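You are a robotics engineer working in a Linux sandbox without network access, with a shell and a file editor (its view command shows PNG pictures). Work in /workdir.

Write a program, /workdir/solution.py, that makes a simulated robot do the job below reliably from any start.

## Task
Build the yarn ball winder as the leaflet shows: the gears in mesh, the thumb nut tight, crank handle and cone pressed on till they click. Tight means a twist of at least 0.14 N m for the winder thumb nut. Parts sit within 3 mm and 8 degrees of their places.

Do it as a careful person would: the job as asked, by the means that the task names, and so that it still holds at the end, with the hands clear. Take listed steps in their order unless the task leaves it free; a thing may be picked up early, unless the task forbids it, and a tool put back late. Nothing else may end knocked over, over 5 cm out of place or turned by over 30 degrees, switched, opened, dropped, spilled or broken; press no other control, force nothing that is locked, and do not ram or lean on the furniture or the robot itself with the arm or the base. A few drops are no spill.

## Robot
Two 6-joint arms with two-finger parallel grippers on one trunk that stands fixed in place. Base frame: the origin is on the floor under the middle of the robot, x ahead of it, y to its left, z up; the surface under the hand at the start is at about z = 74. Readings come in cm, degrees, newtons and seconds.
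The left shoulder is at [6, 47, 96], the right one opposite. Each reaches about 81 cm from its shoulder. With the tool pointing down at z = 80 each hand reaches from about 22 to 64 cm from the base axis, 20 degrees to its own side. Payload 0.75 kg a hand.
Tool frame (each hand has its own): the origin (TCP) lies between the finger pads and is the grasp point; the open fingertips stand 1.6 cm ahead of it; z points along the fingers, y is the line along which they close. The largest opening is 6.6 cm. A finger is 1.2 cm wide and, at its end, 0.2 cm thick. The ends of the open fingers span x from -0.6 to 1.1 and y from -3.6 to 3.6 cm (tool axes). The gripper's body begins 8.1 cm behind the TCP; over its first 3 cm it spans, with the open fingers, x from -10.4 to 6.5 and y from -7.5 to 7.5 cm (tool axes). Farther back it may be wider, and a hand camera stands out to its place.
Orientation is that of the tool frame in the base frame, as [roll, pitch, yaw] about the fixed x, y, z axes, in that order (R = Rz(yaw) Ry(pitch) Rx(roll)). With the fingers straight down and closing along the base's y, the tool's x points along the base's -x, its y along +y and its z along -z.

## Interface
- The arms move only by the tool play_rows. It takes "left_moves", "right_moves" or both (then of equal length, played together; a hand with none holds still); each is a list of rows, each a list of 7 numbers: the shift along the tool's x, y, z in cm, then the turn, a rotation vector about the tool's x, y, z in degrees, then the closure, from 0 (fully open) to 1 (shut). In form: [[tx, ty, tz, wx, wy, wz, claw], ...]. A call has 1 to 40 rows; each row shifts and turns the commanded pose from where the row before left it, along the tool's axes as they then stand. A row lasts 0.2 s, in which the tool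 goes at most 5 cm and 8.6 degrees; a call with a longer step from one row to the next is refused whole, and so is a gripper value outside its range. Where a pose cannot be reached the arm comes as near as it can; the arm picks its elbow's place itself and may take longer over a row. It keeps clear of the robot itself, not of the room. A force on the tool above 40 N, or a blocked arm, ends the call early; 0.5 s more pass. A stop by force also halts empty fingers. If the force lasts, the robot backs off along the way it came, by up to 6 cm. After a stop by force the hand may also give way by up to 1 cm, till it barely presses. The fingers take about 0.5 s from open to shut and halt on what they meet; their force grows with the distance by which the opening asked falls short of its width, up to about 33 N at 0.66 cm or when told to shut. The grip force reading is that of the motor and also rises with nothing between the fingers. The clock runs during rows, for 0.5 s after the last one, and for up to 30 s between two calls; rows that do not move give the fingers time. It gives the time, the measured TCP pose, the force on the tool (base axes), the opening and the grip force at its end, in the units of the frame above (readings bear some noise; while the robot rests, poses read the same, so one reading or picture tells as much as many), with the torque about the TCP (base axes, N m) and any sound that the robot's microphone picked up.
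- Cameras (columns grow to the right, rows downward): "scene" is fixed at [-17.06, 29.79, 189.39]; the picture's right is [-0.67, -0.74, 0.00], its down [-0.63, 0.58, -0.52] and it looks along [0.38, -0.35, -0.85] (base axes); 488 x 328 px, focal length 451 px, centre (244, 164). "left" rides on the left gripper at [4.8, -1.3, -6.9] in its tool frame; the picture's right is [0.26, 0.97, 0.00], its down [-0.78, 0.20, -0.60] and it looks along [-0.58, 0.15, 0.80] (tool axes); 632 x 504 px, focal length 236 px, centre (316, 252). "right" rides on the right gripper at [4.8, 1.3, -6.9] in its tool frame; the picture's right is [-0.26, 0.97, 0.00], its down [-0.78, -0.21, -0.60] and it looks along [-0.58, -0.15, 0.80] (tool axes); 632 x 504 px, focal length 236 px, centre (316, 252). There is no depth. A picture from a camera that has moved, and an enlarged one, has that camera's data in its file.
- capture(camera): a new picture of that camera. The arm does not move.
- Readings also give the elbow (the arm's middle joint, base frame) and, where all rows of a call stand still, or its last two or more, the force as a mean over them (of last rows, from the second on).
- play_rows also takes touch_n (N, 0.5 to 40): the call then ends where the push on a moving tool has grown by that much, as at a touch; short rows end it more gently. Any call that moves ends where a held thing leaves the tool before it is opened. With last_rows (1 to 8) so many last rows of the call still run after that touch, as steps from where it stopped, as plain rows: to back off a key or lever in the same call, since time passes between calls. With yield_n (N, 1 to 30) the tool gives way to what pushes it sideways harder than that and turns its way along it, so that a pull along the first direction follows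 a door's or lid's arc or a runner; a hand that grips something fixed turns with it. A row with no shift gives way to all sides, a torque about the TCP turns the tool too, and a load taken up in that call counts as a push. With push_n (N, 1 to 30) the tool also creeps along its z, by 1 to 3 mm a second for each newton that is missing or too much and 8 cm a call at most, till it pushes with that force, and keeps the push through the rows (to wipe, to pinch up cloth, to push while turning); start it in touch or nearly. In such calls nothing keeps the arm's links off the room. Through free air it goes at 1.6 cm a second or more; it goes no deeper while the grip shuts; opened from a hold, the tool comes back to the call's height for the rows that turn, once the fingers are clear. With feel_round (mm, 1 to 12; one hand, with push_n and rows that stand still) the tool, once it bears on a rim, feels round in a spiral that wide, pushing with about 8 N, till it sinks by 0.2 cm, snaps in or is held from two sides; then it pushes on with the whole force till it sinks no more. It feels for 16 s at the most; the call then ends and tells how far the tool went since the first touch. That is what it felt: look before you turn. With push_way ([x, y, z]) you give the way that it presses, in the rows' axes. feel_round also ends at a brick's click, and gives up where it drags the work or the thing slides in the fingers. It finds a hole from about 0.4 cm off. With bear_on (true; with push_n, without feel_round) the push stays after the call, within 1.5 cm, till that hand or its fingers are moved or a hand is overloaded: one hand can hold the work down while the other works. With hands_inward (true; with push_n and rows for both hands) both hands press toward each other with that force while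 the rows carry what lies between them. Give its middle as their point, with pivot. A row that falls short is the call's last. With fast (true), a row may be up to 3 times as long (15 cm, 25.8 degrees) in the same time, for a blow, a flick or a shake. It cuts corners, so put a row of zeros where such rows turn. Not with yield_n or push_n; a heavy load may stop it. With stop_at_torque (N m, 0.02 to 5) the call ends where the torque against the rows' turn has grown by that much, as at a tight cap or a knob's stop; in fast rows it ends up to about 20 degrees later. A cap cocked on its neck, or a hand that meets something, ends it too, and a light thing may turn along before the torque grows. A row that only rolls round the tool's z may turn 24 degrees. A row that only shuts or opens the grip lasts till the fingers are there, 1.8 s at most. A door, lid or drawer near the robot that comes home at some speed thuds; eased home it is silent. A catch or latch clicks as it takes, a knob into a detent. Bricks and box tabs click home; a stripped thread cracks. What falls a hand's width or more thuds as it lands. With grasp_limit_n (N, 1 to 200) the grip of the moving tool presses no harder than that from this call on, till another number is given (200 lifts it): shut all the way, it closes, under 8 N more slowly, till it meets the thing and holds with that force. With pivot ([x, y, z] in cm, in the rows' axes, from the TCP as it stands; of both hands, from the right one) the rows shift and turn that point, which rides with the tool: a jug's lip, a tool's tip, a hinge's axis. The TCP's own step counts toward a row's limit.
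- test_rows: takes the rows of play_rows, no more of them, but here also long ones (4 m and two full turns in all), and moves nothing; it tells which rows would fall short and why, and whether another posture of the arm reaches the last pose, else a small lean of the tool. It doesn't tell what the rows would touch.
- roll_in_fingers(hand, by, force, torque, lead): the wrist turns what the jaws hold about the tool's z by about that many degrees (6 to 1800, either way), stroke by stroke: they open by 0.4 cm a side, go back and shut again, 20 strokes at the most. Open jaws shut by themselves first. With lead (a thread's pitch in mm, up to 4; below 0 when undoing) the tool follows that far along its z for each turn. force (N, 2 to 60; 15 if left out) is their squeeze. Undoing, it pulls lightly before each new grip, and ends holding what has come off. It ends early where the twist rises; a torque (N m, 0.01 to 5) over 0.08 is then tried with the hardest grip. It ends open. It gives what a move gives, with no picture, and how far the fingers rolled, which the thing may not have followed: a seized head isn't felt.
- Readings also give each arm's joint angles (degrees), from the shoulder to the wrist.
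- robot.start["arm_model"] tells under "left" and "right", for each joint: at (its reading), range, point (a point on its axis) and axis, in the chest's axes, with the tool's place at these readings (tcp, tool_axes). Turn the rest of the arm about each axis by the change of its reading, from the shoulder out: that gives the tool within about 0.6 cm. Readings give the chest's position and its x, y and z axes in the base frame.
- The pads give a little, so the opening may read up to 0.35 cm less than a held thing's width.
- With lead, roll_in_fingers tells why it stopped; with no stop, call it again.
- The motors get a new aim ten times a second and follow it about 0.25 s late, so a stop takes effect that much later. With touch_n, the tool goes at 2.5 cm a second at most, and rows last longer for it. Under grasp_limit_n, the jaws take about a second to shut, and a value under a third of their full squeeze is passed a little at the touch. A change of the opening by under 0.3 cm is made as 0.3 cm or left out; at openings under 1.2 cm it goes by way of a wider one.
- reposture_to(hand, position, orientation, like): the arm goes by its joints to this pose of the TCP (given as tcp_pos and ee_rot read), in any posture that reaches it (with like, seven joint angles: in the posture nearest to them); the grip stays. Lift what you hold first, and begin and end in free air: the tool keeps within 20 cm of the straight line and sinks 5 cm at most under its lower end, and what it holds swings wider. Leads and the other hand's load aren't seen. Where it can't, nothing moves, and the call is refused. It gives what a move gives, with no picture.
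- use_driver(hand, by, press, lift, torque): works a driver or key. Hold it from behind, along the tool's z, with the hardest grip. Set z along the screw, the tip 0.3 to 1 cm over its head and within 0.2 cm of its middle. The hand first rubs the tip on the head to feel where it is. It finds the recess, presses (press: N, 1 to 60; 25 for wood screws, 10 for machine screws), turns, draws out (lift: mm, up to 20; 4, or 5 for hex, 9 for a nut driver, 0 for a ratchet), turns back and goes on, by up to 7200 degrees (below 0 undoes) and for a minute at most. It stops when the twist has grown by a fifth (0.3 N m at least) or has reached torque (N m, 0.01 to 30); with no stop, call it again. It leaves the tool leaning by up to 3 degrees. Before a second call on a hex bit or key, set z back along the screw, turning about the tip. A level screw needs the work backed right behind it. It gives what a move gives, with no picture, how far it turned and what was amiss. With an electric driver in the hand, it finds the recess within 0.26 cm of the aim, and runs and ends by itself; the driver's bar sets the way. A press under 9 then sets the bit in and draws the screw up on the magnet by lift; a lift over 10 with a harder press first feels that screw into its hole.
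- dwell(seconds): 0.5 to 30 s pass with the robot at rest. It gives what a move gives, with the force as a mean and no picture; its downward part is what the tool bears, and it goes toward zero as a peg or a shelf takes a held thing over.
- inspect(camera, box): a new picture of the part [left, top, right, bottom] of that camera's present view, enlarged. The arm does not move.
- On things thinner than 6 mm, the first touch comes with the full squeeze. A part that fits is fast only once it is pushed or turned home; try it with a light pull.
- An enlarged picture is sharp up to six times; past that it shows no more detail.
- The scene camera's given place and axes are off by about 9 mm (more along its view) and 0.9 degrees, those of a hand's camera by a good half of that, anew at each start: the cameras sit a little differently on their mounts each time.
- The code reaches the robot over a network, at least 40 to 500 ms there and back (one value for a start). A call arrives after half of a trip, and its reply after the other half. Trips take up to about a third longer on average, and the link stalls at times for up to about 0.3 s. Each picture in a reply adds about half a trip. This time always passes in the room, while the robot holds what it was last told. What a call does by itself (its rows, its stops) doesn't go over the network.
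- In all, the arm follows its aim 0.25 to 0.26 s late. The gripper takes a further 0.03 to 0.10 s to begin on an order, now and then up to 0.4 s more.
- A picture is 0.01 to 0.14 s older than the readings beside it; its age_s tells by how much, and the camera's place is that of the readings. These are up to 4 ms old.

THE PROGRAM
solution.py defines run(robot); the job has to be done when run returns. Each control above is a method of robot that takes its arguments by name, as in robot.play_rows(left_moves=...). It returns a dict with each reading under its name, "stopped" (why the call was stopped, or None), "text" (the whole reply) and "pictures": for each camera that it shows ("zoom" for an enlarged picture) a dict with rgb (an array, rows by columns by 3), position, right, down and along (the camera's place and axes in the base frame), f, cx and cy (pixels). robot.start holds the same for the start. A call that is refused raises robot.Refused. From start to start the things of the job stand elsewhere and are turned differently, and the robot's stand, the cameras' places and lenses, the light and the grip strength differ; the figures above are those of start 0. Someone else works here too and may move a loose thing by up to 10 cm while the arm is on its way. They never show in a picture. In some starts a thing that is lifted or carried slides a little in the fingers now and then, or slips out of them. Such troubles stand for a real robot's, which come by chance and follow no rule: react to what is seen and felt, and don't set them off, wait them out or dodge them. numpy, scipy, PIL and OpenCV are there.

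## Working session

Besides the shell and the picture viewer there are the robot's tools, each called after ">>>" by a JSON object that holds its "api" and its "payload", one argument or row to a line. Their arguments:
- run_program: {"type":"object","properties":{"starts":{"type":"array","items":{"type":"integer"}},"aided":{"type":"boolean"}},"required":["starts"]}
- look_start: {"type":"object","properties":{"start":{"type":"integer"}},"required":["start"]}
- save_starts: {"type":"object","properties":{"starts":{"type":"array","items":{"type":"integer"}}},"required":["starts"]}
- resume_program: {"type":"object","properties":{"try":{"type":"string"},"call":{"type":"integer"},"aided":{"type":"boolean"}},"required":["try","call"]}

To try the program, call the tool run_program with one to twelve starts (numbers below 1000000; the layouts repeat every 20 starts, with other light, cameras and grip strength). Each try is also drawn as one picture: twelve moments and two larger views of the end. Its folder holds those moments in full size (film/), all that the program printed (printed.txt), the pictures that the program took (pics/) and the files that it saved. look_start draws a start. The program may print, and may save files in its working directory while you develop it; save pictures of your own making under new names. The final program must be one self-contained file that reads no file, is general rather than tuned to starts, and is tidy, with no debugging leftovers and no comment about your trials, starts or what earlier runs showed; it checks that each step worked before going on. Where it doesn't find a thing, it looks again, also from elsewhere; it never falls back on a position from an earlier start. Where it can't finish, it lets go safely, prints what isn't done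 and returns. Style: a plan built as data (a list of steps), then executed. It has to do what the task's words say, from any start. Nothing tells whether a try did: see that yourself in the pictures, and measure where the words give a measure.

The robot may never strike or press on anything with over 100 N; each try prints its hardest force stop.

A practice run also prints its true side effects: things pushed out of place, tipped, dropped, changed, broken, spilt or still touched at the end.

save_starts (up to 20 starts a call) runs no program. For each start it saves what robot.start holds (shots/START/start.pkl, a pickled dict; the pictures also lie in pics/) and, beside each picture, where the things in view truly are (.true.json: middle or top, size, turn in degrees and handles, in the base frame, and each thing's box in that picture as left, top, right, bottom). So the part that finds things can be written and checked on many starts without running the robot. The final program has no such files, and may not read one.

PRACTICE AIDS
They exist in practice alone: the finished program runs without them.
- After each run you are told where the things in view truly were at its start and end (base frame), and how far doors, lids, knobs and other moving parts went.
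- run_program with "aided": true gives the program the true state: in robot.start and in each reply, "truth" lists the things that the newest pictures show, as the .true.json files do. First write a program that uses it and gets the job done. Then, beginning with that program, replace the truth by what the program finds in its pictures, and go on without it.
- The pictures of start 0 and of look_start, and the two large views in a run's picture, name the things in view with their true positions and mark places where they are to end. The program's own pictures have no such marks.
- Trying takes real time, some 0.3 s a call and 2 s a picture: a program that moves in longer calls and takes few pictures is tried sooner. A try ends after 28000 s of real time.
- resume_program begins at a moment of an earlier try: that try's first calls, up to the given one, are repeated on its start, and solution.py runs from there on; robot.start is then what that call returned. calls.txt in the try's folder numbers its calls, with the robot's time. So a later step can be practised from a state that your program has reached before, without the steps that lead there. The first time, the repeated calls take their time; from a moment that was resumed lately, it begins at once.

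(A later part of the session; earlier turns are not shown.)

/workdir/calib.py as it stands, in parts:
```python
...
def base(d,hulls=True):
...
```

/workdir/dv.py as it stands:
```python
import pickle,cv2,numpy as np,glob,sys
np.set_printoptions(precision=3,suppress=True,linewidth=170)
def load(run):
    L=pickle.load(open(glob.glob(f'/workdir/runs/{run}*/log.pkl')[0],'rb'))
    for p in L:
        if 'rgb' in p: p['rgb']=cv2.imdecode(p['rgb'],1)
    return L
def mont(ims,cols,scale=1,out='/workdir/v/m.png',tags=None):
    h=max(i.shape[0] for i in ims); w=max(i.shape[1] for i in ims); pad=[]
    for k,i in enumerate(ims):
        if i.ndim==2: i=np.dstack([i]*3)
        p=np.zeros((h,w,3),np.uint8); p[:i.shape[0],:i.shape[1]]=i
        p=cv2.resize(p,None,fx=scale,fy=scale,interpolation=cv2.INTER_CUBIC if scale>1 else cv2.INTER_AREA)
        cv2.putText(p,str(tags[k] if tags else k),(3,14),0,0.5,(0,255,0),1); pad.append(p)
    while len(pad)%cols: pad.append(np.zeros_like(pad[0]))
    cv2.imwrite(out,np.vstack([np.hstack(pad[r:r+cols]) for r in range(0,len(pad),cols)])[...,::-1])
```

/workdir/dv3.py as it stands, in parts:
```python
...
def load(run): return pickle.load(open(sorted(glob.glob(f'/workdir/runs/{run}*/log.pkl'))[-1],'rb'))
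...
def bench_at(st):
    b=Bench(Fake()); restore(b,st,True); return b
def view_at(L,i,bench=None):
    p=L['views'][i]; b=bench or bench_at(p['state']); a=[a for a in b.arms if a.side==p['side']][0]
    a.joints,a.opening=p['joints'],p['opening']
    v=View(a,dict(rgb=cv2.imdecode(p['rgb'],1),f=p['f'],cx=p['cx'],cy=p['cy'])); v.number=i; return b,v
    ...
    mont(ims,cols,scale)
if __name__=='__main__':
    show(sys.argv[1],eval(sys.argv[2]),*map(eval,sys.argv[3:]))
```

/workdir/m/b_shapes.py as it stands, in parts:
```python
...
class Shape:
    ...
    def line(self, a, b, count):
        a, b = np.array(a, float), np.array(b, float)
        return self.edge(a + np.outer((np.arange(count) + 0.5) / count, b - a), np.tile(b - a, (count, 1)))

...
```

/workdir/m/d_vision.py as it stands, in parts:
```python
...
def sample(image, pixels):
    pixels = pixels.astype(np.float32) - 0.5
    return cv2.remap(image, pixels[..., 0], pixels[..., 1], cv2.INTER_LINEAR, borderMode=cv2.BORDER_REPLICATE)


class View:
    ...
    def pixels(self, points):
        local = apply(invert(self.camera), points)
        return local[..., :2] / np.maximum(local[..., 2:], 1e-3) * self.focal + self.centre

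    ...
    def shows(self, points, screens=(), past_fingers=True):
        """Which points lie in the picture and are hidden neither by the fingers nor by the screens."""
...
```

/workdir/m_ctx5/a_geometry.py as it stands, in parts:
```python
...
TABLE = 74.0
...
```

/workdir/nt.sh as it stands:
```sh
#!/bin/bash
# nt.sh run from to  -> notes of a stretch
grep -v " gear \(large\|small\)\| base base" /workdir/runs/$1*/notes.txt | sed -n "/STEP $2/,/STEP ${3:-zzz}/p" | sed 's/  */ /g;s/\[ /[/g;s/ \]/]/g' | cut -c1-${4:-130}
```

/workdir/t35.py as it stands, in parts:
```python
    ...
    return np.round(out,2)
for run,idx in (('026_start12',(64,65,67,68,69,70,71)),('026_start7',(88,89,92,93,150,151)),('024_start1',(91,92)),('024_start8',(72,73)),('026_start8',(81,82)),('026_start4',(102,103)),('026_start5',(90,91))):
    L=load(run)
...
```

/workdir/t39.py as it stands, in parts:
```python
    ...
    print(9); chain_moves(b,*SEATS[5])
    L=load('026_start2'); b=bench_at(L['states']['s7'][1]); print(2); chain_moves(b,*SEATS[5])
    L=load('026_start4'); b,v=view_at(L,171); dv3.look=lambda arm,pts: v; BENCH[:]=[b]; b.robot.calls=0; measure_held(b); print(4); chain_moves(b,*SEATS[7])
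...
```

>>> {"api": "run_program", "payload": {
  "starts": [26,30,31,33,34,35,36,37,38,39,32,27]
}}

```text
start 26: the simulator could not run this start; take another

start 30: the program did not end by itself; ended at 106 s after 51 calls; force stops 0; side effects: none; picture: runs/027_start30/film.png
truly, at the start (base frame, cm): brass spacer middle [29.7, -38.6, 74.5], turned 87.0 degrees; brass spacer middle [25.9, -1.8, 74.5], turned -5.0 degrees; large gear middle [43.6, -44.3, 75.7], turned -57.0 degrees; small gear middle [50.0, -23.7, 76.0], turned -6.0 degrees; yarn guide middle [50.3, 8.4, 80.0], turned -110.0 degrees; winder thumb nut middle [28.1, -16.4, 74.6], turned 161.0 degrees; crank handle middle [48.3, -3.2, 74.9], turned -11.0 degrees; winding cone middle [23.8, -25.4, 76.5], turned 5.0 degrees; parts holder middle [49.2, 5.5, 75.6], turned -110.0 degrees; safety pin box middle [42.5, 24.0, 74.8], turned -97.0 degrees; teal mailer right inner wall middle [32.8, 32.7, 74.1], turned to 0.0 degrees (shut 90.0, open 0.0); leaflet middle [68.4, -18.7, 87.3], turned -90.0 degrees; teal mailer right wall top middle [32.8, 36.4, 74.1], turned to 0.0 degrees (shut 90.0, open 0.0)
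truly, at the end (base frame, cm): brass spacer middle [29.7, -38.6, 74.5], turned 87.0 degrees; brass spacer middle [25.9, -1.8, 74.5], turned -5.0 degrees; large gear middle [43.6, -44.3, 75.7], turned -57.0 degrees; small gear middle [50.0, -23.7, 76.0], turned -6.0 degrees; yarn guide middle [50.3, 8.4, 80.0], turned -110.0 degrees; winder thumb nut middle [28.1, -16.4, 74.6], turned 161.0 degrees; crank handle middle [48.3, -3.2, 74.9], turned -11.0 degrees; winding cone middle [23.8, -25.4, 76.5], turned 5.0 degrees; parts holder middle [49.2, 5.5, 75.6], turned -110.0 degrees; leaflet middle [68.4, -18.7, 87.3], turned -90.0 degrees; teal mailer right inner wall middle [32.8, 32.7, 74.1], turned to 0.0 degrees (shut 90.0, open 0.0); teal mailer right wall top middle [32.8, 36.4, 74.1], turned to 0.0 degrees (shut 90.0, open 0.0); teal mailer right outer wall middle [32.8, 40.2, 74.1], turned to 0.0 degrees (shut 90.0, open 0.0); safety pin box middle [42.5, 24.0, 74.8], turned -97.0 degrees; teal mailer right back ear middle [42.5, 41.1, 74.1], turned to 0.0 degrees (shut 90.0, open 0.0); teal mailer middle [32.8, 54.0, 74.1], turned -90.0 degrees
truly, parts that move: teal mailer right inner wall turns from 90 (shut) to 0 (open) degrees: 0 at the start, 0 to 0 on the way, 0 at the end; teal mailer right wall top turns from 90 (shut) to 0 (open) degrees: 0 at the start, 0 to 0 on the way, 0 at the end; teal mailer right outer wall turns from 90 (shut) to 0 (open) degrees: 0 at the start, 0 to 0 on the way, 0 at the end; teal mailer right back ear turns from 90 (shut) to 0 (open) degrees: 0 at the start, 0 to 0 on the way, 0 at the end; teal mailer back wall turns from 90 (shut) to 0 (open) degrees: -0 at the start, -0 to -0 on the way, -0 at the end; teal mailer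 right lid wing turns from 90 (shut) to 0 (open) degrees: 0 at the start, 0 to 0 on the way, 0 at the end; teal mailer right front ear turns from 90 (shut) to 0 (open) degrees: -0 at the start, -0 to -0 on the way, -0 at the end

start 31: the program did not end by itself; ended at 147 s after 53 calls; force stops 0; side effects: none; picture: runs/027_start31/film.png
truly, at the start (base frame, cm): brass spacer middle [28.3, -8.5, 74.5], turned -11.0 degrees; brass spacer middle [36.8, -35.7, 74.5], turned 175.0 degrees; large gear middle [58.3, -45.4, 75.7], turned 7.0 degrees; small gear middle [32.4, 2.2, 76.0], turned 96.0 degrees; yarn guide middle [44.0, 10.8, 80.0], turned -79.0 degrees; winder thumb nut middle [27.1, -31.7, 74.6], turned 140.0 degrees; crank handle middle [41.3, -26.5, 76.9], turned -128.0 degrees; winding cone middle [38.7, -47.8, 76.5], turned -147.0 degrees; parts holder middle [44.6, 7.9, 75.6], turned -79.0 degrees; safety pin box middle [47.5, 24.0, 74.8], turned -97.0 degrees; leaflet middle [66.2, -14.3, 87.3], turned -83.0 degrees; teal mailer right inner wall middle [37.8, 32.7, 74.1], turned to 0.0 degrees (shut 90.0, open 0.0)
truly, at the end (base frame, cm): brass spacer middle [28.3, -8.5, 74.5], turned -11.0 degrees; brass spacer middle [36.8, -35.7, 74.5], turned 175.0 degrees; large gear middle [58.3, -45.4, 75.7], turned 7.0 degrees; small gear middle [32.4, 2.2, 76.0], turned 96.0 degrees; yarn guide middle [44.0, 10.8, 80.0], turned -79.0 degrees; winder thumb nut middle [27.1, -31.7, 74.6], turned 140.0 degrees; crank handle middle [41.3, -26.5, 76.9], turned -128.0 degrees; winding cone middle [38.7, -47.8, 76.5], turned -147.0 degrees; teal mailer right front ear middle [28.1, 41.1, 74.1], turned to -0.0 degrees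 (shut 90.0, open 0.0); teal mailer right inner wall middle [37.8, 32.7, 74.1], turned to 0.0 degrees (shut 90.0, open 0.0); teal mailer right wall top middle [37.8, 36.4, 74.1], turned to 0.0 degrees (shut 90.0, open 0.0); teal mailer right outer wall middle [37.8, 40.2, 74.1], turned to 0.0 degrees (shut 90.0, open 0.0); parts holder middle [44.6, 7.9, 75.6], turned -79.0 degrees; leaflet middle [66.2, -14.3, 87.3], turned -83.0 degrees; teal mailer front wall middle [28.0, 54.0, 74.1], turned to 0.0 degrees (shut 90.0, open 0.0); safety pin box middle [47.5, 24.0, 74.8], turned -97.0 degrees
truly, parts that move: teal mailer right inner wall turns from 90 (shut) to 0 (open) degrees: 0 at the start, 0 to 0 on the way, 0 at the end; teal mailer right front ear turns from 90 (shut) to 0 (open) degrees: -0 at the start, -0 to -0 on the way, -0 at the end; teal mailer right wall top turns from 90 (shut) to 0 (open) degrees: 0 at the start, 0 to 0 on the way, 0 at the end; teal mailer right outer wall turns from 90 (shut) to 0 (open) degrees: 0 at the start, 0 to 0 on the way, 0 at the end; teal mailer front wall turns from 90 (shut) to 0 (open) degrees: 0 at the start, 0 to 0 on the way, 0 at the end; teal mailer right back ear turns from 90 (shut) to 0 (open) degrees: 0 at the start, 0 to 0 on the way, 0 at the end; teal mailer right lid wing turns from 90 (shut) to 0 (open) degrees: 0 at the start, 0 to 0 on the way, 0 at the end

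start 33: the program did not end by itself; ended at 110 s after 52 calls; force stops 0; side effects: none; picture: runs/027_start33/film.png
truly, at the start (base frame, cm): brass spacer middle [35.4, -11.2, 74.5], turned -107.0 degrees; brass spacer middle [37.6, -32.2, 74.5], turned -132.0 degrees; large gear middle [49.3, -37.3, 75.7], turned -15.0 degrees; small gear middle [32.4, 0.2, 76.0], turned 87.0 degrees; yarn guide middle [56.9, 13.3, 80.0], turned -108.0 degrees; winder thumb nut middle [34.9, -16.9, 74.6], turned 22.0 degrees; crank handle middle [57.8, -24.6, 74.9], turned -36.0 degrees; winding cone middle [33.3, -42.6, 76.6], turned -90.0 degrees; parts holder middle [56.0, 10.4, 75.6], turned -108.0 degrees; safety pin box middle [52.5, 29.0, 74.8], turned -97.0 degrees; teal mailer right inner wall middle [42.8, 37.7, 74.1], turned to 0.0 degrees (shut 90.0, open 0.0)
truly, at the end (base frame, cm): brass spacer middle [35.4, -11.2, 74.5], turned -107.0 degrees; large gear middle [49.3, -37.3, 75.7], turned -15.0 degrees; small gear middle [32.4, 0.2, 76.0], turned 87.0 degrees; yarn guide middle [56.9, 13.3, 80.0], turned -108.0 degrees; winder thumb nut middle [34.9, -16.9, 74.6], turned 22.0 degrees; crank handle middle [57.8, -24.6, 74.9], turned -36.0 degrees; winding cone middle [33.3, -42.6, 76.6], turned -90.0 degrees; teal mailer right front ear middle [33.1, 46.1, 74.1], turned to -0.0 degrees (shut 90.0, open 0.0); teal mailer right inner wall middle [42.8, 37.7, 74.1], turned to 0.0 degrees (shut 90.0, open 0.0); parts holder middle [56.0, 10.4, 75.6], turned -108.0 degrees; teal mailer right wall top middle [42.8, 41.4, 74.1], turned to 0.0 degrees (shut 90.0, open 0.0); teal mailer right outer wall middle [42.8, 45.2, 74.1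], turned to 0.0 degrees (shut 90.0, open 0.0); safety pin box middle [52.5, 29.0, 74.8], turned -97.0 degrees; leaflet middle [77.7, -19.0, 87.3], turned -84.0 degrees; teal mailer front wall middle [33.0, 59.0, 74.1], turned to 0.0 degrees (shut 90.0, open 0.0); teal mailer right back ear middle [52.5, 46.1, 74.1], turned to 0.0 degrees (shut 90.0, open 0.0)
truly, parts that move: teal mailer right inner wall turns from 90 (shut) to 0 (open) degrees: 0 at the start, 0 to 0 on the way, 0 at the end; teal mailer right front ear turns from 90 (shut) to 0 (open) degrees: -0 at the start, -0 to -0 on the way, -0 at the end; teal mailer right wall top turns from 90 (shut) to 0 (open) degrees: 0 at the start, 0 to 0 on the way, 0 at the end; teal mailer right outer wall turns from 90 (shut) to 0 (open) degrees: 0 at the start, 0 to 0 on the way, 0 at the end; teal mailer front wall turns from 90 (shut) to 0 (open) degrees: 0 at the start, 0 to 0 on the way, 0 at the end; teal mailer right back ear turns from 90 (shut) to 0 (open) degrees: 0 at the start, 0 to 0 on the way, 0 at the end

start 34: the program ran to its end; ended at 676 s after 216 calls; force stops 0; side effects: none; picture: runs/027_start34/film.png
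truly, at the start (base frame, cm): brass spacer middle [57.1, 2.5, 74.5], turned 26.0 degrees; brass spacer middle [51.7, 6.0, 74.5], turned 131.0 degrees; large gear middle [55.5, -36.9, 75.7], turned -120.0 degrees; small gear middle [31.9, -26.8, 76.0], turned 164.0 degrees; yarn guide middle [51.5, 18.7, 80.0], turned -97.0 degrees; winder thumb nut middle [35.1, 4.4, 74.6], turned 65.0 degrees; crank handle middle [40.2, 3.5, 74.9], turned 178.0 degrees; winding cone middle [60.8, -20.2, 76.6], turned -118.0 degrees; parts holder middle [51.1, 15.7, 75.6], turned -97.0 degrees; safety pin box middle [52.5, 29.0, 74.8], turned -97.0 degrees
truly, at the end (base frame, cm): brass spacer middle [66.5, 0.0, 74.5], turned 50.0 degrees; brass spacer middle [48.2, -9.5, 76.5], turned 100.0 degrees; large gear middle [55.5, -36.9, 75.7], turned -120.0 degrees; small gear middle [31.9, -26.8, 76.0], turned 164.0 degrees; yarn guide middle [51.5, 18.7, 80.0], turned -97.0 degrees; winder thumb nut middle [35.1, 4.4, 74.6], turned 65.0 degrees; crank handle middle [31.1, -4.9, 76.4], turned 49.0 degrees; winding cone middle [43.9, -49.5, 78.6], turned 81.0 degrees; teal mailer right front ear middle [33.1, 46.1, 74.1], turned to -0.0 degrees (shut 90.0, open 0.0); teal mailer right inner wall middle [42.8, 37.7, 74.1], turned to 0.0 degrees (shut 90.0, open 0.0); teal mailer right wall top middle [42.8, 41.4, 74.1], turned to 0.0 degrees (shut 90.0, open 0.0); teal mailer right outer wall middle [42.8, 45.2, 74.1], turned to 0.0 degrees (shut 90.0, open 0.0); safety pin box middle [52.5, 29.0, 74.8], turned -97.0 degrees; teal mailer front wall middle [33.0, 59.0, 74.1], turned to 0.0 degrees (shut 90.0, open 0.0); parts holder middle [51.1, 15.7, 75.6], turned -97.0 degrees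; teal mailer middle [42.8, 59.0, 74.1], turned -90.0 degrees
truly, parts that move: teal mailer right front ear turns from 90 (shut) to 0 (open) degrees: -0 at the start, -0 to -0 on the way, -0 at the end; teal mailer right inner wall turns from 90 (shut) to 0 (open) degrees: 0 at the start, 0 to 0 on the way, 0 at the end; teal mailer right wall top turns from 90 (shut) to 0 (open) degrees: 0 at the start, 0 to 0 on the way, 0 at the end; teal mailer right outer wall turns from 90 (shut) to 0 (open) degrees: 0 at the start, 0 to 0 on the way, 0 at the end; teal mailer front wall turns from 90 (shut) to 0 (open) degrees: 0 at the start, 0 to 0 on the way, 0 at the end; teal mailer right back ear turns from 90 (shut) to 0 (open) degrees: 0 at the start, 0 to 0 on the way, 0 at the end
spacer on the threaded axle: the spacer is not where it was
spacer on the threaded axle: there is no way to move the spacer
spacer on the threaded axle: there is no way to move the spacer
spacer on the threaded axle: there is no way to move the spacer
spacer on the threaded axle: there is no way to move the spacer
spacer on the threaded axle: there is no way to move the spacer
spacer on the threaded axle: there is no way to move the spacer
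spacer on the threaded axle: there is no way to move the spacer
spacer on the threaded axle: there is no way to move the spacer
spacer on the threaded axle: LEFT 7 calls 216 views 70 cpu 217

start 35: the program ran to its end; ended at 1310 s after 475 calls; force stops 0; side effects: none; picture: runs/027_start35/film.png
truly, at the start (base frame, cm): brass spacer middle [54.1, 14.1, 74.5], turned -81.0 degrees; brass spacer middle [22.2, 4.8, 74.5], turned -1.0 degrees; large gear middle [44.0, -36.6, 75.7], turned -120.0 degrees; small gear middle [27.4, -8.6, 76.0], turned 129.0 degrees; yarn guide middle [49.3, 2.0, 80.0], turned -63.0 degrees; winder thumb nut middle [20.8, -28.3, 74.6], turned -110.0 degrees; crank handle middle [51.4, 21.6, 74.9], turned -56.0 degrees; winding cone middle [46.1, -20.8, 76.6], turned 89.0 degrees; parts holder middle [50.6, -0.7, 75.6], turned -63.0 degrees; safety pin box middle [42.5, 29.0, 74.8], turned -97.0 degrees; leaflet middle [68.0, -6.5, 87.3], turned -88.0 degrees; teal mailer right inner wall middle [32.8, 37.7, 74.1], turned to 0.0 degrees (shut 90.0, open 0.0); teal mailer right wall top middle [32.8, 41.4, 74.1], turned to 0.0 degrees (shut 90.0, open 0.0)
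truly, at the end (base frame, cm): brass spacer middle [38.2, -18.7, 76.5], turned -33.0 degrees; large gear middle [38.2, -18.7, 78.7], turned -81.0 degrees; small gear middle [38.2, -9.5, 79.0], turned 108.0 degrees; yarn guide middle [38.2, -1.3, 80.2], turned -91.0 degrees; winder thumb nut middle [38.2, -18.7, 80.6], turned -146.0 degrees; crank handle middle [38.9, -23.0, 80.7], turned 8.0 degrees; winding cone middle [38.2, -9.5, 83.8], turned 159.0 degrees; teal mailer right inner wall middle [32.8, 37.7, 74.1], turned to 0.0 degrees (shut 90.0, open 0.0); teal mailer right wall top middle [32.8, 41.4, 74.1], turned to 0.0 degrees (shut 90.0, open 0.0); teal mailer right front ear middle [23.1, 46.1, 74.1], turned to -0.0 degrees (shut 90.0, open 0.0); teal mailer right outer wall middle [32.8, 45.2, 74.1], turned to 0.0 degrees (shut 90.0, open 0.0); safety pin box middle [42.5, 29.0, 74.8], turned -97.0 degrees; teal mailer right back ear middle [42.5, 46.1, 74.1], turned to 0.0 degrees (shut 90.0, open 0.0); teal mailer front wall middle [23.0, 59.0, 74.1], turned to 0.0 degrees (shut 90.0, open 0.0); teal mailer middle [32.8, 59.0, 74.1], turned -90.0 degrees; teal mailer right lid wing middle [52.4, 47.2, 74.1], turned to 0.0 degrees (shut 90.0, open 0.0)
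truly, parts that move: teal mailer right inner wall turns from 90 (shut) to 0 (open) degrees: 0 at the start, 0 to 0 on the way, 0 at the end; teal mailer right wall top turns from 90 (shut) to 0 (open) degrees: 0 at the start, 0 to 0 on the way, 0 at the end; teal mailer right outer wall turns from 90 (shut) to 0 (open) degrees: 0 at the start, 0 to 0 on the way, 0 at the end; teal mailer right front ear turns from 90 (shut) to 0 (open) degrees: -0 at the start, -0 to -0 on the way, -0 at the end; teal mailer right back ear turns from 90 (shut) to 0 (open) degrees: 0 at the start, 0 to 0 on the way, 0 at the end; teal mailer front wall turns from 90 (shut) to 0 (open) degrees: 0 at the start, 0 to 0 on the way, 0 at the end; teal mailer right lid wing turns from 90 (shut) to 0 (open) degrees: 0 at the start, 0 to 0 on the way, 0 at the end
thumb nut screwed on tight: the right arm stopped in row 11 (right hand): the held thing left the tool; the commanded pose is now the measured one
thumb nut screwed on tight: the thumb nut is not where it was
 LEFT 0 calls 475 views 165 cpu 284

start 36: the program ran to its end; ended at 1226 s after 507 calls; force stops 0; side effects: none; picture: runs/027_start36/film.png
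truly, at the start (base frame, cm): brass spacer middle [31.0, -37.3, 74.5], turned -18.0 degrees; brass spacer middle [24.1, -39.2, 74.5], turned -63.0 degrees; large gear middle [52.6, -41.3, 75.7], turned -123.0 degrees; small gear middle [31.4, -2.2, 76.0], turned 18.0 degrees; yarn guide middle [45.4, 10.4, 80.0], turned -111.0 degrees; winder thumb nut middle [33.8, -22.1, 74.6], turned 155.0 degrees; crank handle middle [33.5, -11.2, 74.9], turned -149.0 degrees; winding cone middle [33.0, -51.8, 76.6], turned 19.0 degrees; parts holder middle [44.4, 7.6, 75.6], turned -111.0 degrees; safety pin box middle [47.5, 24.0, 74.8], turned -97.0 degrees; teal mailer right inner wall middle [37.8, 32.7, 74.1], turned to 0.0 degrees (shut 90.0, open 0.0)
truly, at the end (base frame, cm): large gear middle [43.2, -23.7, 78.7], turned -92.0 degrees; small gear middle [43.2, -14.5, 79.0], turned -19.0 degrees; yarn guide middle [43.2, -6.3, 80.2], turned -90.0 degrees; winder thumb nut middle [43.2, -23.7, 80.6], turned 139.0 degrees; crank handle middle [43.0, -28.0, 80.7], turned -95.0 degrees; winding cone middle [43.2, -14.5, 83.8], turned 137.0 degrees; teal mailer right front ear middle [28.1, 41.1, 74.1], turned to -0.0 degrees (shut 90.0, open 0.0); teal mailer right inner wall middle [37.8, 32.7, 74.1], turned to 0.0 degrees (shut 90.0, open 0.0); teal mailer right wall top middle [37.8, 36.4, 74.1], turned to 0.0 degrees (shut 90.0, open 0.0); teal mailer right outer wall middle [37.8, 40.2, 74.1], turned to 0.0 degrees (shut 90.0, open 0.0); teal mailer front wall middle [28.0, 54.0, 74.1], turned to 0.0 degrees (shut 90.0, open 0.0); safety pin box middle [47.5, 24.0, 74.8], turned -97.0 degrees; teal mailer right back ear middle [47.5, 41.1, 74.1], turned to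 0.0 degrees (shut 90.0, open 0.0); teal mailer middle [37.8, 54.0, 74.1], turned -90.0 degrees; parts holder middle [44.4, 7.6, 75.6], turned -111.0 degrees
truly, parts that move: teal mailer right inner wall turns from 90 (shut) to 0 (open) degrees: 0 at the start, 0 to 0 on the way, 0 at the end; teal mailer right front ear turns from 90 (shut) to 0 (open) degrees: -0 at the start, -0 to -0 on the way, -0 at the end; teal mailer right wall top turns from 90 (shut) to 0 (open) degrees: 0 at the start, 0 to 0 on the way, 0 at the end; teal mailer right outer wall turns from 90 (shut) to 0 (open) degrees: 0 at the start, 0 to 0 on the way, 0 at the end; teal mailer front wall turns from 90 (shut) to 0 (open) degrees: 0 at the start, 0 to 0 on the way, 0 at the end; teal mailer right back ear turns from 90 (shut) to 0 (open) degrees: 0 at the start, 0 to 0 on the way, 0 at the end; teal mailer right lid wing turns from 90 (shut) to 0 (open) degrees: 0 at the start, 0 to 0 on the way, 0 at the end
 LEFT 0 calls 507 views 178 cpu 252

start 37: the program ran to its end; ended at 1127 s after 358 calls; force stops 0; side effects: winder spacer1 on the floor; picture: runs/027_start37/film.png
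truly, at the start (base frame, cm): brass spacer middle [45.0, -13.6, 74.5], turned -132.0 degrees; brass spacer middle [63.0, -4.6, 74.5], turned 19.0 degrees; large gear middle [56.2, -39.0, 75.7], turned -6.0 degrees; small gear middle [38.9, 12.9, 76.0], turned -163.0 degrees; yarn guide middle [63.1, 10.3, 80.0], turned -98.0 degrees; winder thumb nut middle [36.9, -4.6, 74.6], turned 92.0 degrees; crank handle middle [38.1, -13.8, 74.9], turned -117.0 degrees; winding cone middle [35.8, -23.2, 76.6], turned -166.0 degrees; parts holder middle [62.7, 7.3, 75.6], turned -98.0 degrees; safety pin box middle [57.5, 29.0, 74.8], turned -97.0 degrees; teal mailer right inner wall middle [47.8, 37.7, 74.1], turned to 0.0 degrees (shut 90.0, open 0.0)
truly, at the end (base frame, cm): brass spacer middle [53.2, -9.5, 76.5], turned -132.0 degrees; brass spacer middle [28.5, -4.5, 0.5], turned 95.0 degrees; large gear middle [56.2, -39.0, 75.7], turned -6.0 degrees; small gear middle [38.9, 12.9, 76.0], turned -163.0 degrees; yarn guide middle [63.1, 10.3, 80.0], turned -98.0 degrees; winder thumb nut middle [36.9, -4.6, 74.6], turned 92.0 degrees; crank handle middle [38.1, -13.8, 74.9], turned -117.0 degrees; winding cone middle [35.9, -28.7, 76.6], turned -166.0 degrees; teal mailer right front ear middle [38.1, 46.1, 74.1], turned to -0.0 degrees (shut 90.0, open 0.0); teal mailer right inner wall middle [47.8, 37.7, 74.1], turned to 0.0 degrees (shut 90.0, open 0.0); teal mailer right wall top middle [47.8, 41.4, 74.1], turned to 0.0 degrees (shut 90.0, open 0.0); teal mailer right outer wall middle [47.8, 45.2, 74.1], turned to 0.0 degrees (shut 90.0, open 0.0); teal mailer front wall middle [38.0, 59.0, 74.1], turned to 0.0 degrees (shut 90.0, open 0.0); safety pin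 box middle [57.5, 29.0, 74.8], turned -97.0 degrees
truly, parts that move: teal mailer right inner wall turns from 90 (shut) to 0 (open) degrees: 0 at the start, 0 to 0 on the way, 0 at the end; teal mailer right front ear turns from 90 (shut) to 0 (open) degrees: -0 at the start, -0 to -0 on the way, -0 at the end; teal mailer right wall top turns from 90 (shut) to 0 (open) degrees: 0 at the start, 0 to 0 on the way, 0 at the end; teal mailer right outer wall turns from 90 (shut) to 0 (open) degrees: 0 at the start, 0 to 0 on the way, 0 at the end; teal mailer front wall turns from 90 (shut) to 0 (open) degrees: 0 at the start, 0 to 0 on the way, 0 at the end; teal mailer right back ear turns from 90 (shut) to 0 (open) degrees: 0 at the start, 0 to 0 on the way, 0 at the end; teal mailer right lid wing turns from 90 (shut) to 0 (open) degrees: 0 at the start, 0 to 0 on the way, 0 at the end
spacer on the threaded axle: the spacer is not where it was
spacer on the threaded axle: the spacer is not where it was
spacer on the threaded axle: the spacer is not where it was
spacer on the threaded axle: the spacer is not where it was
spacer on the threaded axle: the spacer lies otherwise than it did
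spacer on the threaded axle: the spacer is not where it was
spacer on the threaded axle: the spacer lies otherwise than it did
spacer on the threaded axle: the spacer is not where it was
spacer on the threaded axle: the spacer is not where it was
spacer on the threaded axle: the spacer is not LEFT 7 calls 358 views 111 cpu 578

start 38: the program ran to its end; ended at 1381 s after 556 calls; force stops 0; side effects: none; picture: runs/027_start38/film.png
truly, at the start (base frame, cm): brass spacer middle [29.3, -32.0, 74.5], turned -23.0 degrees; brass spacer middle [28.4, 13.4, 74.5], turned 59.0 degrees; large gear middle [48.8, -38.3, 75.7], turned 145.0 degrees; small gear middle [33.6, 21.5, 76.0], turned 66.0 degrees; yarn guide middle [45.8, 14.8, 80.0], turned -62.0 degrees; winder thumb nut middle [30.4, -12.8, 74.6], turned 6.0 degrees; crank handle middle [53.6, -9.6, 74.9], turned 65.0 degrees; winding cone middle [55.7, -15.9, 76.5], turned 50.0 degrees; parts holder middle [47.2, 12.1, 75.6], turned -62.0 degrees
truly, at the end (base frame, cm): brass spacer middle [43.2, -9.5, 76.5], turned -5.0 degrees; brass spacer middle [43.2, -18.7, 76.5], turned 86.0 degrees; large gear middle [43.2, -18.7, 78.7], turned 152.0 degrees; small gear middle [43.2, -9.5, 79.0], turned 65.0 degrees; yarn guide middle [43.2, -1.3, 80.2], turned -91.0 degrees; winder thumb nut middle [43.2, -18.7, 80.6], turned -11.0 degrees; crank handle middle [39.3, -16.6, 80.7], turned -143.0 degrees; winding cone middle [43.2, -9.5, 83.8], turned -103.0 degrees; teal mailer right inner wall middle [37.8, 37.7, 74.1], turned to 0.0 degrees (shut 90.0, open 0.0); teal mailer right front ear middle [28.1, 46.1, 74.1], turned to -0.0 degrees (shut 90.0, open 0.0); teal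 mailer right wall top middle [37.8, 41.4, 74.1], turned to 0.0 degrees (shut 90.0, open 0.0); teal mailer right outer wall middle [37.8, 45.2, 74.1], turned to 0.0 degrees (shut 90.0, open 0.0); safety pin box middle [47.5, 29.0, 74.8], turned -97.0 degrees; teal mailer right back ear middle [47.5, 46.1, 74.1], turned to 0.0 degrees (shut 90.0, open 0.0); teal mailer front wall middle [28.0, 59.0, 74.1], turned to 0.0 degrees (shut 90.0, open 0.0); parts holder middle [47.1, 12.2, 75.6], turned -62.0 degrees
truly, parts that move: teal mailer right inner wall turns from 90 (shut) to 0 (open) degrees: 0 at the start, 0 to 0 on the way, 0 at the end; teal mailer right front ear turns from 90 (shut) to 0 (open) degrees: -0 at the start, -0 to -0 on the way, -0 at the end; teal mailer right wall top turns from 90 (shut) to 0 (open) degrees: 0 at the start, 0 to 0 on the way, 0 at the end; teal mailer right outer wall turns from 90 (shut) to 0 (open) degrees: 0 at the start, 0 to 0 on the way, 0 at the end; teal mailer right back ear turns from 90 (shut) to 0 (open) degrees: 0 at the start, 0 to 0 on the way, 0 at the end; teal mailer front wall turns from 90 (shut) to 0 (open) degrees: 0 at the start, 0 to 0 on the way, 0 at the end; teal mailer right lid wing turns from 90 (shut) to 0 (open) degrees: 0 at the start, 0 to 0 on the way, 0 at the end
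cone pressed on to the small gear: the cone is not where it was
 LEFT 0 calls 556 views 196 cpu 307

start 39: the program ran to its end; ended at 1214 s after 560 calls; force stops 0; side effects: none; picture: runs/027_start39/film.png
truly, at the start (base frame, cm): brass spacer middle [40.9, 13.7, 74.5], turned 8.0 degrees; brass spacer middle [34.6, -22.4, 74.5], turned -149.0 degrees; large gear middle [64.4, -38.4, 75.7], turned -145.0 degrees; small gear middle [30.7, 6.3, 76.0], turned -43.0 degrees; yarn guide middle [50.7, 14.3, 80.0], turned -98.0 degrees; winder thumb nut middle [32.3, -5.4, 74.6], turned -50.0 degrees; crank handle middle [33.0, 17.1, 74.9], turned 121.0 degrees; winding cone middle [30.5, -44.2, 76.6], turned -92.0 degrees; leaflet middle [67.6, -2.2, 87.3], turned -86.0 degrees; parts holder middle [50.3, 11.3, 75.6], turned -98.0 degrees; safety pin box middle [47.5, 29.0, 74.8], turned -97.0 degrees; teal mailer right inner wall middle [37.8, 37.7, 74.1], turned to 0.0 degrees (shut 90.0, open 0.0)
truly, at the end (base frame, cm): brass spacer middle [43.2, -18.7, 76.5], turned 28.0 degrees; brass spacer middle [43.2, -9.5, 76.5], turned -135.0 degrees; large gear middle [43.2, -18.7, 78.7], turned -106.0 degrees; small gear middle [43.2, -9.5, 79.0], turned -67.0 degrees; yarn guide middle [43.2, -1.3, 80.2], turned -90.0 degrees; winder thumb nut middle [43.2, -18.7, 80.5], turned -76.0 degrees; crank handle middle [42.0, -22.9, 80.7], turned 38.0 degrees; winding cone middle [43.2, -9.5, 83.8], turned 175.0 degrees; teal mailer right inner wall middle [37.8, 37.7, 74.1], turned to 0.0 degrees (shut 90.0, open 0.0); teal mailer right front ear middle [28.1, 46.1, 74.1], turned to -0.0 degrees (shut 90.0, open 0.0); teal mailer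 right wall top middle [37.8, 41.4, 74.1], turned to 0.0 degrees (shut 90.0, open 0.0); teal mailer right outer wall middle [37.8, 45.2, 74.1], turned to 0.0 degrees (shut 90.0, open 0.0); safety pin box middle [47.5, 29.0, 74.8], turned -97.0 degrees; teal mailer right back ear middle [47.5, 46.1, 74.1], turned to 0.0 degrees (shut 90.0, open 0.0); teal mailer front wall middle [28.0, 59.0, 74.1], turned to 0.0 degrees (shut 90.0, open 0.0); teal mailer middle [37.8, 59.0, 74.1], turned -90.0 degrees
truly, parts that move: teal mailer right inner wall turns from 90 (shut) to 0 (open) degrees: 0 at the start, 0 to 0 on the way, 0 at the end; teal mailer right front ear turns from 90 (shut) to 0 (open) degrees: -0 at the start, -0 to -0 on the way, -0 at the end; teal mailer right wall top turns from 90 (shut) to 0 (open) degrees: 0 at the start, 0 to 0 on the way, 0 at the end; teal mailer right outer wall turns from 90 (shut) to 0 (open) degrees: 0 at the start, 0 to 0 on the way, 0 at the end; teal mailer right back ear turns from 90 (shut) to 0 (open) degrees: 0 at the start, 0 to 0 on the way, 0 at the end; teal mailer front wall turns from 90 (shut) to 0 (open) degrees: 0 at the start, 0 to 0 on the way, 0 at the end; teal mailer right lid wing turns from 90 (shut) to 0 (open) degrees: 0 at the start, 0 to 0 on the way, 0 at the end
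 LEFT 0 calls 560 views 191 cpu 257

start 32: the program ran to its end; ended at 1916 s after 739 calls; force stops 0; side effects: none; picture: runs/027_start32/film.png
truly, at the start (base frame, cm): brass spacer middle [38.3, -22.8, 74.5], turned 43.0 degrees; brass spacer middle [37.2, -1.3, 74.5], turned -31.0 degrees; large gear middle [59.8, -34.2, 75.7], turned 179.0 degrees; small gear middle [62.3, -10.7, 76.0], turned 61.0 degrees; yarn guide middle [52.5, 7.6, 80.0], turned -123.0 degrees; winder thumb nut middle [36.7, -29.1, 74.6], turned 38.0 degrees; crank handle middle [58.9, -22.2, 74.9], turned 27.0 degrees; winding cone middle [35.1, -42.3, 76.6], turned -106.0 degrees; parts holder middle [50.8, 5.1, 75.6], turned -123.0 degrees; safety pin box middle [52.5, 19.0, 74.8], turned -97.0 degrees; teal mailer right inner wall middle [42.8, 27.7, 74.1], turned to 0.0 degrees (shut 90.0, open 0.0); teal mailer right wall top middle [42.8, 31.4, 74.1], turned to 0.0 degrees (shut 90.0, open 0.0); teal mailer right outer wall middle [42.8, 35.2, 74.1], turned to 0.0 degrees (shut 90.0, open 0.0); teal mailer right front ear middle [33.1, 36.1, 74.1], turned to -0.0 degrees (shut 90.0, open 0.0)
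truly, at the end (base frame, cm): brass spacer middle [48.2, -19.5, 76.5], turned 29.0 degrees; brass spacer middle [48.2, -28.7, 76.5], turned -80.0 degrees; large gear middle [48.2, -28.7, 78.7], turned 179.0 degrees; small gear middle [48.2, -19.5, 79.0], turned 2.0 degrees; yarn guide middle [52.5, 7.6, 80.0], turned -123.0 degrees; winder thumb nut middle [48.2, -28.7, 80.6], turned 31.0 degrees; crank handle middle [43.8, -28.6, 80.7], turned 97.0 degrees; winding cone middle [48.2, -19.5, 83.8], turned -169.0 degrees; teal mailer right front ear middle [33.1, 36.1, 74.1], turned to -0.0 degrees (shut 90.0, open 0.0); teal mailer front wall middle [33.0, 49.0, 74.1], turned to 0.0 degrees (shut 90.0, open 0.0); teal mailer right outer wall middle [42.8, 35.2, 74.1], turned to 0.0 degrees (shut 90.0, open 0.0); teal mailer right wall top middle [42.8, 31.4, 74.1], turned to 0.0 degrees (shut 90.0, open 0.0); teal mailer right inner wall middle [42.8, 27.7, 74.1], turned to 0.0 degrees (shut 90.0, open 0.0); teal mailer middle [42.8, 49.0, 74.1], turned -90.0 degrees; safety pin box middle [52.5, 19.0, 74.8], turned -97.0 degrees
truly, parts that move: teal mailer right inner wall turns from 90 (shut) to 0 (open) degrees: 0 at the start, 0 to 0 on the way, 0 at the end; teal mailer right wall top turns from 90 (shut) to 0 (open) degrees: 0 at the start, 0 to 0 on the way, 0 at the end; teal mailer right outer wall turns from 90 (shut) to 0 (open) degrees: 0 at the start, 0 to 0 on the way, 0 at the end; teal mailer right front ear turns from 90 (shut) to 0 (open) degrees: -0 at the start, -0 to -0 on the way, -0 at the end; teal mailer front wall turns from 90 (shut) to 0 (open) degrees: 0 at the start, 0 to 0 on the way, 0 at the end; teal mailer right back ear turns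 from 90 (shut) to 0 (open) degrees: 0 at the start, 0 to 0 on the way, 0 at the end; teal mailer right lid wing turns from 90 (shut) to 0 (open) degrees: 0 at the start, 0 to 0 on the way, 0 at the end; teal mailer left front ear turns from 90 (shut) to 0 (open) degrees: -0 at the start, -0 to -0 on the way, -0 at the end
cone pressed on to the small gear: the cone is not where it was
yarn guide in its slot: the yarn guide lies otherwise than it did
yarn guide in its slot: the yarn guide is not where it was
yarn guide in its slot: the yarn guide is nowhere to be seen
yarn guide in its slot: the yarn guide lies otherwise than it did
yarn guide in its slot: the yarn guide is not where it was
yarn guide in its slot: the yarn guide is nowhere to be seen
yarn guide in its slot: the yarn guide lies otherwise than it did
yarn guide in its slot: the yarn guide is not where it was
yarn guide in its slot: the yarn guide  LEFT 1 calls 739 views 238 cpu 1544

start 27: the program ran to its end; ended at 1208 s after 501 calls; force stops 0; side effects: none; picture: runs/027_start27/film.png
truly, at the start (base frame, cm): brass spacer middle [31.4, -1.6, 74.5], turned 156.0 degrees; brass spacer middle [42.2, 3.4, 74.5], turned -109.0 degrees; large gear middle [62.7, -33.3, 75.7], turned -92.0 degrees; small gear middle [41.7, 11.6, 76.0], turned 119.0 degrees; yarn guide middle [58.7, 15.3, 80.0], turned -79.0 degrees; winder thumb nut middle [47.9, -37.3, 74.6], turned 25.0 degrees; crank handle middle [58.5, -0.9, 74.9], turned -168.0 degrees; winding cone middle [45.2, -30.0, 76.6], turned -130.0 degrees; parts holder middle [59.3, 12.3, 75.6], turned -79.0 degrees; safety pin box middle [52.5, 29.0, 74.8], turned -97.0 degrees; teal mailer right inner wall middle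 [42.8, 37.7, 74.1], turned to 0.0 degrees (shut 90.0, open 0.0); teal mailer right wall top middle [42.8, 41.4, 74.1], turned to 0.0 degrees (shut 90.0, open 0.0)
truly, at the end (base frame, cm): brass spacer middle [48.2, -9.5, 76.5], turned 141.0 degrees; brass spacer middle [48.2, -18.7, 76.5], turned -93.0 degrees; large gear middle [48.2, -18.7, 78.7], turned -68.0 degrees; small gear middle [48.2, -9.5, 79.0], turned 54.0 degrees; yarn guide middle [48.2, -1.3, 80.2], turned -91.0 degrees; winder thumb nut middle [48.2, -18.7, 80.5], turned 43.0 degrees; crank handle middle [49.8, -22.8, 80.7], turned -79.0 degrees; winding cone middle [48.2, -9.5, 83.8], turned 36.0 degrees; teal mailer right front ear middle [33.1, 46.1, 74.1], turned to -0.0 degrees (shut 90.0, open 0.0); teal mailer right inner wall middle [42.8, 37.7, 74.1], turned to 0.0 degrees (shut 90.0, open 0.0); teal mailer right wall top middle [42.8, 41.4, 74.1], turned to 0.0 degrees (shut 90.0, open 0.0); teal mailer right outer wall middle [42.8, 45.2, 74.1], turned to 0.0 degrees (shut 90.0, open 0.0); safety pin box middle [52.5, 29.0, 74.8], turned -97.0 degrees; teal mailer front wall middle [33.0, 59.0, 74.1], turned to 0.0 degrees (shut 90.0, open 0.0); teal mailer right back ear middle [52.5, 46.1, 74.1], turned to 0.0 degrees (shut 90.0, open 0.0); teal mailer middle [42.8, 59.0, 74.1], turned -90.0 degrees
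truly, parts that move: teal mailer right inner wall turns from 90 (shut) to 0 (open) degrees: 0 at the start, 0 to 0 on the way, 0 at the end; teal mailer right wall top turns from 90 (shut) to 0 (open) degrees: 0 at the start, 0 to 0 on the way, 0 at the end; teal mailer right front ear turns from 90 (shut) to 0 (open) degrees: -0 at the start, -0 to -0 on the way, -0 at the end; teal mailer right outer wall turns from 90 (shut) to 0 (open) degrees: 0 at the start, 0 to 0 on the way, 0 at the end; teal mailer front wall turns from 90 (shut) to 0 (open) degrees: 0 at the start, 0 to 0 on the way, 0 at the end; teal mailer right back ear turns from 90 (shut) to 0 (open) degrees: 0 at the start, 0 to 0 on the way, 0 at the end; teal mailer right lid wing turns from 90 (shut) to 0 (open) degrees: 0 at the start, 0 to 0 on the way, 0 at the end
 LEFT 0 calls 501 views 178 cpu 248
```

```bash
cd /workdir; free -m | head -2; for s in 30 31 33; do tail -c 300 runs/027_start$s/printed.txt; tail -n 2 runs/027_start$s/calls.txt | cut -c1-150; done; dmesg 2>/dev/null | tail -3; cat t21.out | tail -n +6; ./nt.sh 027_start37 "spacer on the thr" | cut -c1-125 | head -50
```

```text
               total        used        free      shared  buff/cache   available
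Mem:            3984         363        3484          13         366        3621
50 105.5 s play_rows
51 105.5 s inspect
52 145.9 s play_rows
53 146.3 s inspect
51 109.5 s play_rows
52 109.6 s inspect
5 spa:R16/16(1.3) spa:L32/32^R0/0(0.8) lar:R0/0(0.5) sma:R46/46^R8/8(1.0) thu:R0/0(1.3) cra:R15/3_R47/40^R8/8(0.5) con:R50/52^R16/16(0.8) yar:L46/46(6.1) 47s
6 spa:R0/0(0.8) spa:L0/0^R0/0(0.7) lar:R0/0(0.3) sma:R16/16(1.1) thu:R16/16^R0/0(0.1) cra:R35/52^R0/0(0.2) con:R48/58^R0/0(0.4) yar:L16/16(1.0) 42s
7 spa:R8/8(0.8) spa:R16/16(1.4) lar:R8/8(0.6) sma:L0/0^R8/8(0.6) thu:R0/0(0.2) cra:R~36/66(23.1) con:R51/52^R8/8(0.4) yar:L24/24(2.2) 37s
8 spa:R0/0(0.7) spa:R8/8(0.9) lar:R0/0(0.3) sma:R8/8(0.7) thu:R0/0(0.2) cra:L8/3_L35/52^R0/0(0.2) con:R53/52^R0/0(0.2) yar:L32/32(2.9) 52s
9 [crank R20/3_] spa:R8/8(0.9) spa:L24/24^R0/0(0.6) lar:R0/0(0.4) sma:R8/8(0.6) thu:R0/0(0.8) cra:R35/52^R0/0(0.2) con:R51/52^R8/8(0.4) yar:L32/32(2.7) 816s
10 spa:R0/0(0.6) spa:R8/8(0.8) lar:R0/0(0.3) sma:R0/0(0.4) thu:R0/0(0.1) cra:R35/52^R0/0(0.2) con:R51/52^R0/0(0.1) yar:L24/24(1.9) 408s
11 [crank R8/3_] spa:R0/0(0.6) spa:R0/0(0.6) lar:R1/0(0.4) sma:R8/8(0.6) thu:R0/0(0.3) cra:R41/46^R0/0(0.2) con:R4/4_R51/52^R0/0(0.1) yar:L25/24(2.3) 247s
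12 spa:R0/0(0.6) spa:R0/0(0.7) lar:R0/0(0.5) sma:R32/32^R0/0(0.4) thu:R0/0(0.1) cra:R9/5_R41/46^R0/0(0.2) con:R51/52^R0/0(0.3) yar:L16/16^R0/0(0.9) 116s
13 spa:R8/8(0.9) spa:R0/0(0.6) lar:R0/0(0.3) sma:R8/8(0.6) thu:R0/0(0.2) cra:R11/11_R47/40^R0/0(0.3) con:R51/52^R8/8(0.4) yar:L24/24(2.5) 83s
14 spa:L16/16^R8/8(0.9) spa:L32/32^R0/0(0.6) lar:R0/0(0.4) sma:R8/8(0.7) thu:L0/0^R0/0(0.2) cra:L41/46^R0/0(0.4) con:R51/52^R8/8(0.3) yar:L24/24(1.9) 77s
15 [coneR10/4_] spa:R8/8(0.9) spa:L16/16^R0/0(0.6) lar:R0/0(0.3) sma:R0/0(0.4) thu:R8/8^R0/0(0.1) cra:L41/46^R0/0(0.2) con:R50/52^R8/8(0.2) yar:L16/16(0.9) 110s
16 spa:R0/0(0.7) spa:R8/8(0.9) lar:R0/0(0.3) sma:R0/0(0.4) thu:R0/0(0.1) cra:R3/3_R41/46^R0/0(0.2) con:R44/58^R0/0(0.1) yar:L32/32(2.6) 79s
17 spa:R8/8(1.1) spa:R40/40^R0/0(0.7) lar:R0/0(0.5) sma:L1/0^R8/8(1.0) thu:R0/0(0.3) cra:R47/40^R8/8(0.6) con:R51/52^R8/8(0.7) yar:L46/46(6.2) 80s
18 [coneR15/12_] spa:R0/0(0.8) spa:R24/24(2.0) lar:R0/0(0.3) sma:L0/0^R0/0(0.6) thu:R0/0(0.1) cra:R15/13_R35/52^R0/0(0.2) con:R51/52^R0/0(0.3) yar:L16/16(1.0) 102s
19 spa:R0/0(0.7) spa:L8/8^R0/0(0.6) lar:R8/8(0.7) sma:R8/8(0.7) thu:R0/0(0.1) cra:L35/52^R0/0(0.2) con:R48/58^R0/0(0.2) yar:L16/16(1.1) 55s
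c113 v44 STEP spacer on the threaded axle
c113 v44 move spacer right take table 40 40 19.45 3.50 [63.08 -4.87 74.5] [28.5 -4.5 74.] 0
c117 v45 loose spacer s0.79 n111 d[-0.05 -0.05 0.1] [0. -0.3 -0.]
c119 v46 loose spacer s0.79 n105 d[-0.03 -0.04 0.] [-0.1 0. -0.2]
c120 v46 arrive [-0.06 0.08 -0.06]
c121 v46 grip 2.07 2.20
c123 v47 held spacer s0.81 n71 d[-0.05 0.04 -0.] [-0. 0.1 -0.]
c123 v47 move spacer right held table 40 40 1.54 3.40 [62.78 -5.02 75.94] [28.5 -4.5 74.] 0
c125 v48 held spacer s0.82 n71 d[0.01 -0.02 -0.] [-0. -0. 0.]
c127 v48 down [0. -0.03 -0.29] [-0.02 -0.1 0.03]
c131 v49 loose spacer s0.06 n111 d[-0.66 -0.74 -0.01] [0. 0.1 0.]
c131 v49 SETBACK the spacer is not where it was
c139 v51 found spacer 0.69 [23.49 23.84 75.1] 90.00
c139 v51 move spacer left take table 44 46 2.32 3.50 [23.49 23.84 75.1] [28.5 0.5 74.] 0
c144 v52 loose spacer s0.14 n105 d[0.34 -0.83 -0.25] [0. 0.1 0.1]
c144 v52 SETBACK the spacer is not where it was
c152 v54 found spacer 0.62 [28.93 14.29 75.65] 65.87
c152 v54 move spacer left take table 34 32 1.68 3.50 [28.93 14.29 75.65] [31. 3. 74.] 0
c156 v55 loose spacer s0.21 n113 d[0.46 -1.16 -0.03] [-3.4 -5.9 -3.2]
c156 v55 SETBACK the spacer is not where it was
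c164 v57 found spacer 0.69 [53.01 -23.78 77.78] 13.92
c164 v57 move spacer right take seat 14 0 0.46 3.50 [53.01 -23.78 77.78] [53.01 -18.98 75.98] 0
c170 v58 loose spacer s0.06 n111 d[0.11 -1.4 0.03] [-3.9 -2.2 -0.7]
c170 v58 SETBACK the spacer is not where it was
c226 v75 found spacer 0.69 [56.39 -8.09 77.06] 53.74
c226 v75 move spacer right take table 24 16 4.94 3.50 [56.39 -8.09 77.06] [28.07 -11.75 75.1] 90
c231 v76 loose spacer s0.50 n113 d[-0.03 1.53 -0.11] [-0.6 0.9 -3.2]
c231 v76 SETBACK the spacer lies otherwise than it did
c233 v76 move spacer right take table 17 24 5.55 3.50 [56.36 -6.56 76.94] [28.07 -6.75 75.1] 90
c237 v77 loose spacer s0.07 n111 d[0.37 -0.07 -0.08] [1.2 2.4 -1.7]
c237 v77 SETBACK the spacer is not where it was
c267 v86 found spacer 0.65 [56.37 -8.15 77.11] 57.35
c267 v86 move spacer right take table 21 16 4.91 3.50 [56.37 -8.15 77.11] [28.07 -11.75 75.1] 90
c272 v87 loose spacer s0.53 n113 d[0.03 1.97 -0.13] [-0. 0.9 0.1]
c272 v87 SETBACK the spacer lies otherwise than it did
c274 v87 move spacer right take table 15 24 13.98 3.50 [56.4 -6.17 76.98] [28.07 -6.75 75.1] 90
c278 v88 loose spacer s0.07 n108 d[0.63 0.5 -0.01] [1.1 6.3 -5.2]
c278 v88 SETBACK the spacer is not where it was
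c286 v90 found spacer 0.87 [27.1 4.54 75.1] 90.00
c286 v90 move spacer left take table 0 0 3.80 3.50 [27.1 4.54 75.1] [28.25 5.93 75.1] 90
c291 v91 loose spacer s0.08 n79 d[1.4 0.64 0.24] [0. -0. 3.9]
c291 v91 SETBACK the spacer is not where it was
c348 v108 found spacer 0.68 [56.58 -8.24 77.1] 61.84
c348 v108 move spacer right take table 25 8 4.90 3.50 [56.58 -8.24 77.1] [28.07 -11.75 75.1] 90
c353 v109 loose spacer s0.49 n113 d[-0.32 -0.49 -0.06] [-0. -6.9 -0.]
c355 v110 loose spacer s0.16 n52 d[-0.22 0.73 -0.14] [3.8 -6.6 3.1]
c355 v110 SETBACK the spacer is not where it was
```

```bash
cd /workdir && cat > t43.py <<'EOF'
from dv3 import *
def plan_view(L,b,idx,k=4):
    g=np.stack(np.meshgrid(np.arange(10,100,1/k),np.arange(-75,45,1/k),indexing='ij'),-1); g=np.dstack([g,np.full(g.shape[:2],TABLE)])
    acc=[]
    for i in idx:
        v=view_at(L,i,b)[1]; ok=v.shows(g.reshape(-1,3)).reshape(g.shape[:2]); im=sample(v.rgb,v.pixels(g)).astype(float); im[~ok]=np.nan; acc.append(im)
    import warnings; warnings.simplefilter('ignore')
    im=np.nan_to_num(np.nanmedian(acc,axis=0)).astype(np.uint8)[::-1,::-1].copy()
    for x in range(10,100,10): cv2.putText(im,str(x),(0,int((100-x)*k)),0,.35,(255,255,0),1); cv2.line(im,(0,int((100-x)*k)),(30,int((100-x)*k)),(255,255,0))
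    for y in range(-70,45,20): cv2.putText(im,str(y),(int((45-y)*k),10),0,.35,(255,255,0),1)
    return im
if __name__=='__main__':
    ims=[]
    for run in ('027_start37','027_start35','027_start32','027_start34','026_start2','026_start5'):
        L=load(run); b=bench_at(L['states']['s1'][1]); ims.append(plan_view(L,b,[i for i,v in enumerate(L['views'][:16]) if cv2.imdecode(v['rgb'],1).shape[1]>1000])); print(run,b.base.middle)
    mont(ims,3,1)
EOF
python t43.py
```

```text
027_start37 [ 53.08  -12.706  77.516]
027_start35 [ 38.609 -12.223  77.47 ]
027_start32 [ 47.948 -22.278  77.5  ]
027_start34 [ 48.337 -12.252  77.501]
026_start2 [ 37.607 -17.76   77.406]
026_start5 [ 53.621 -12.431  77.533]
```

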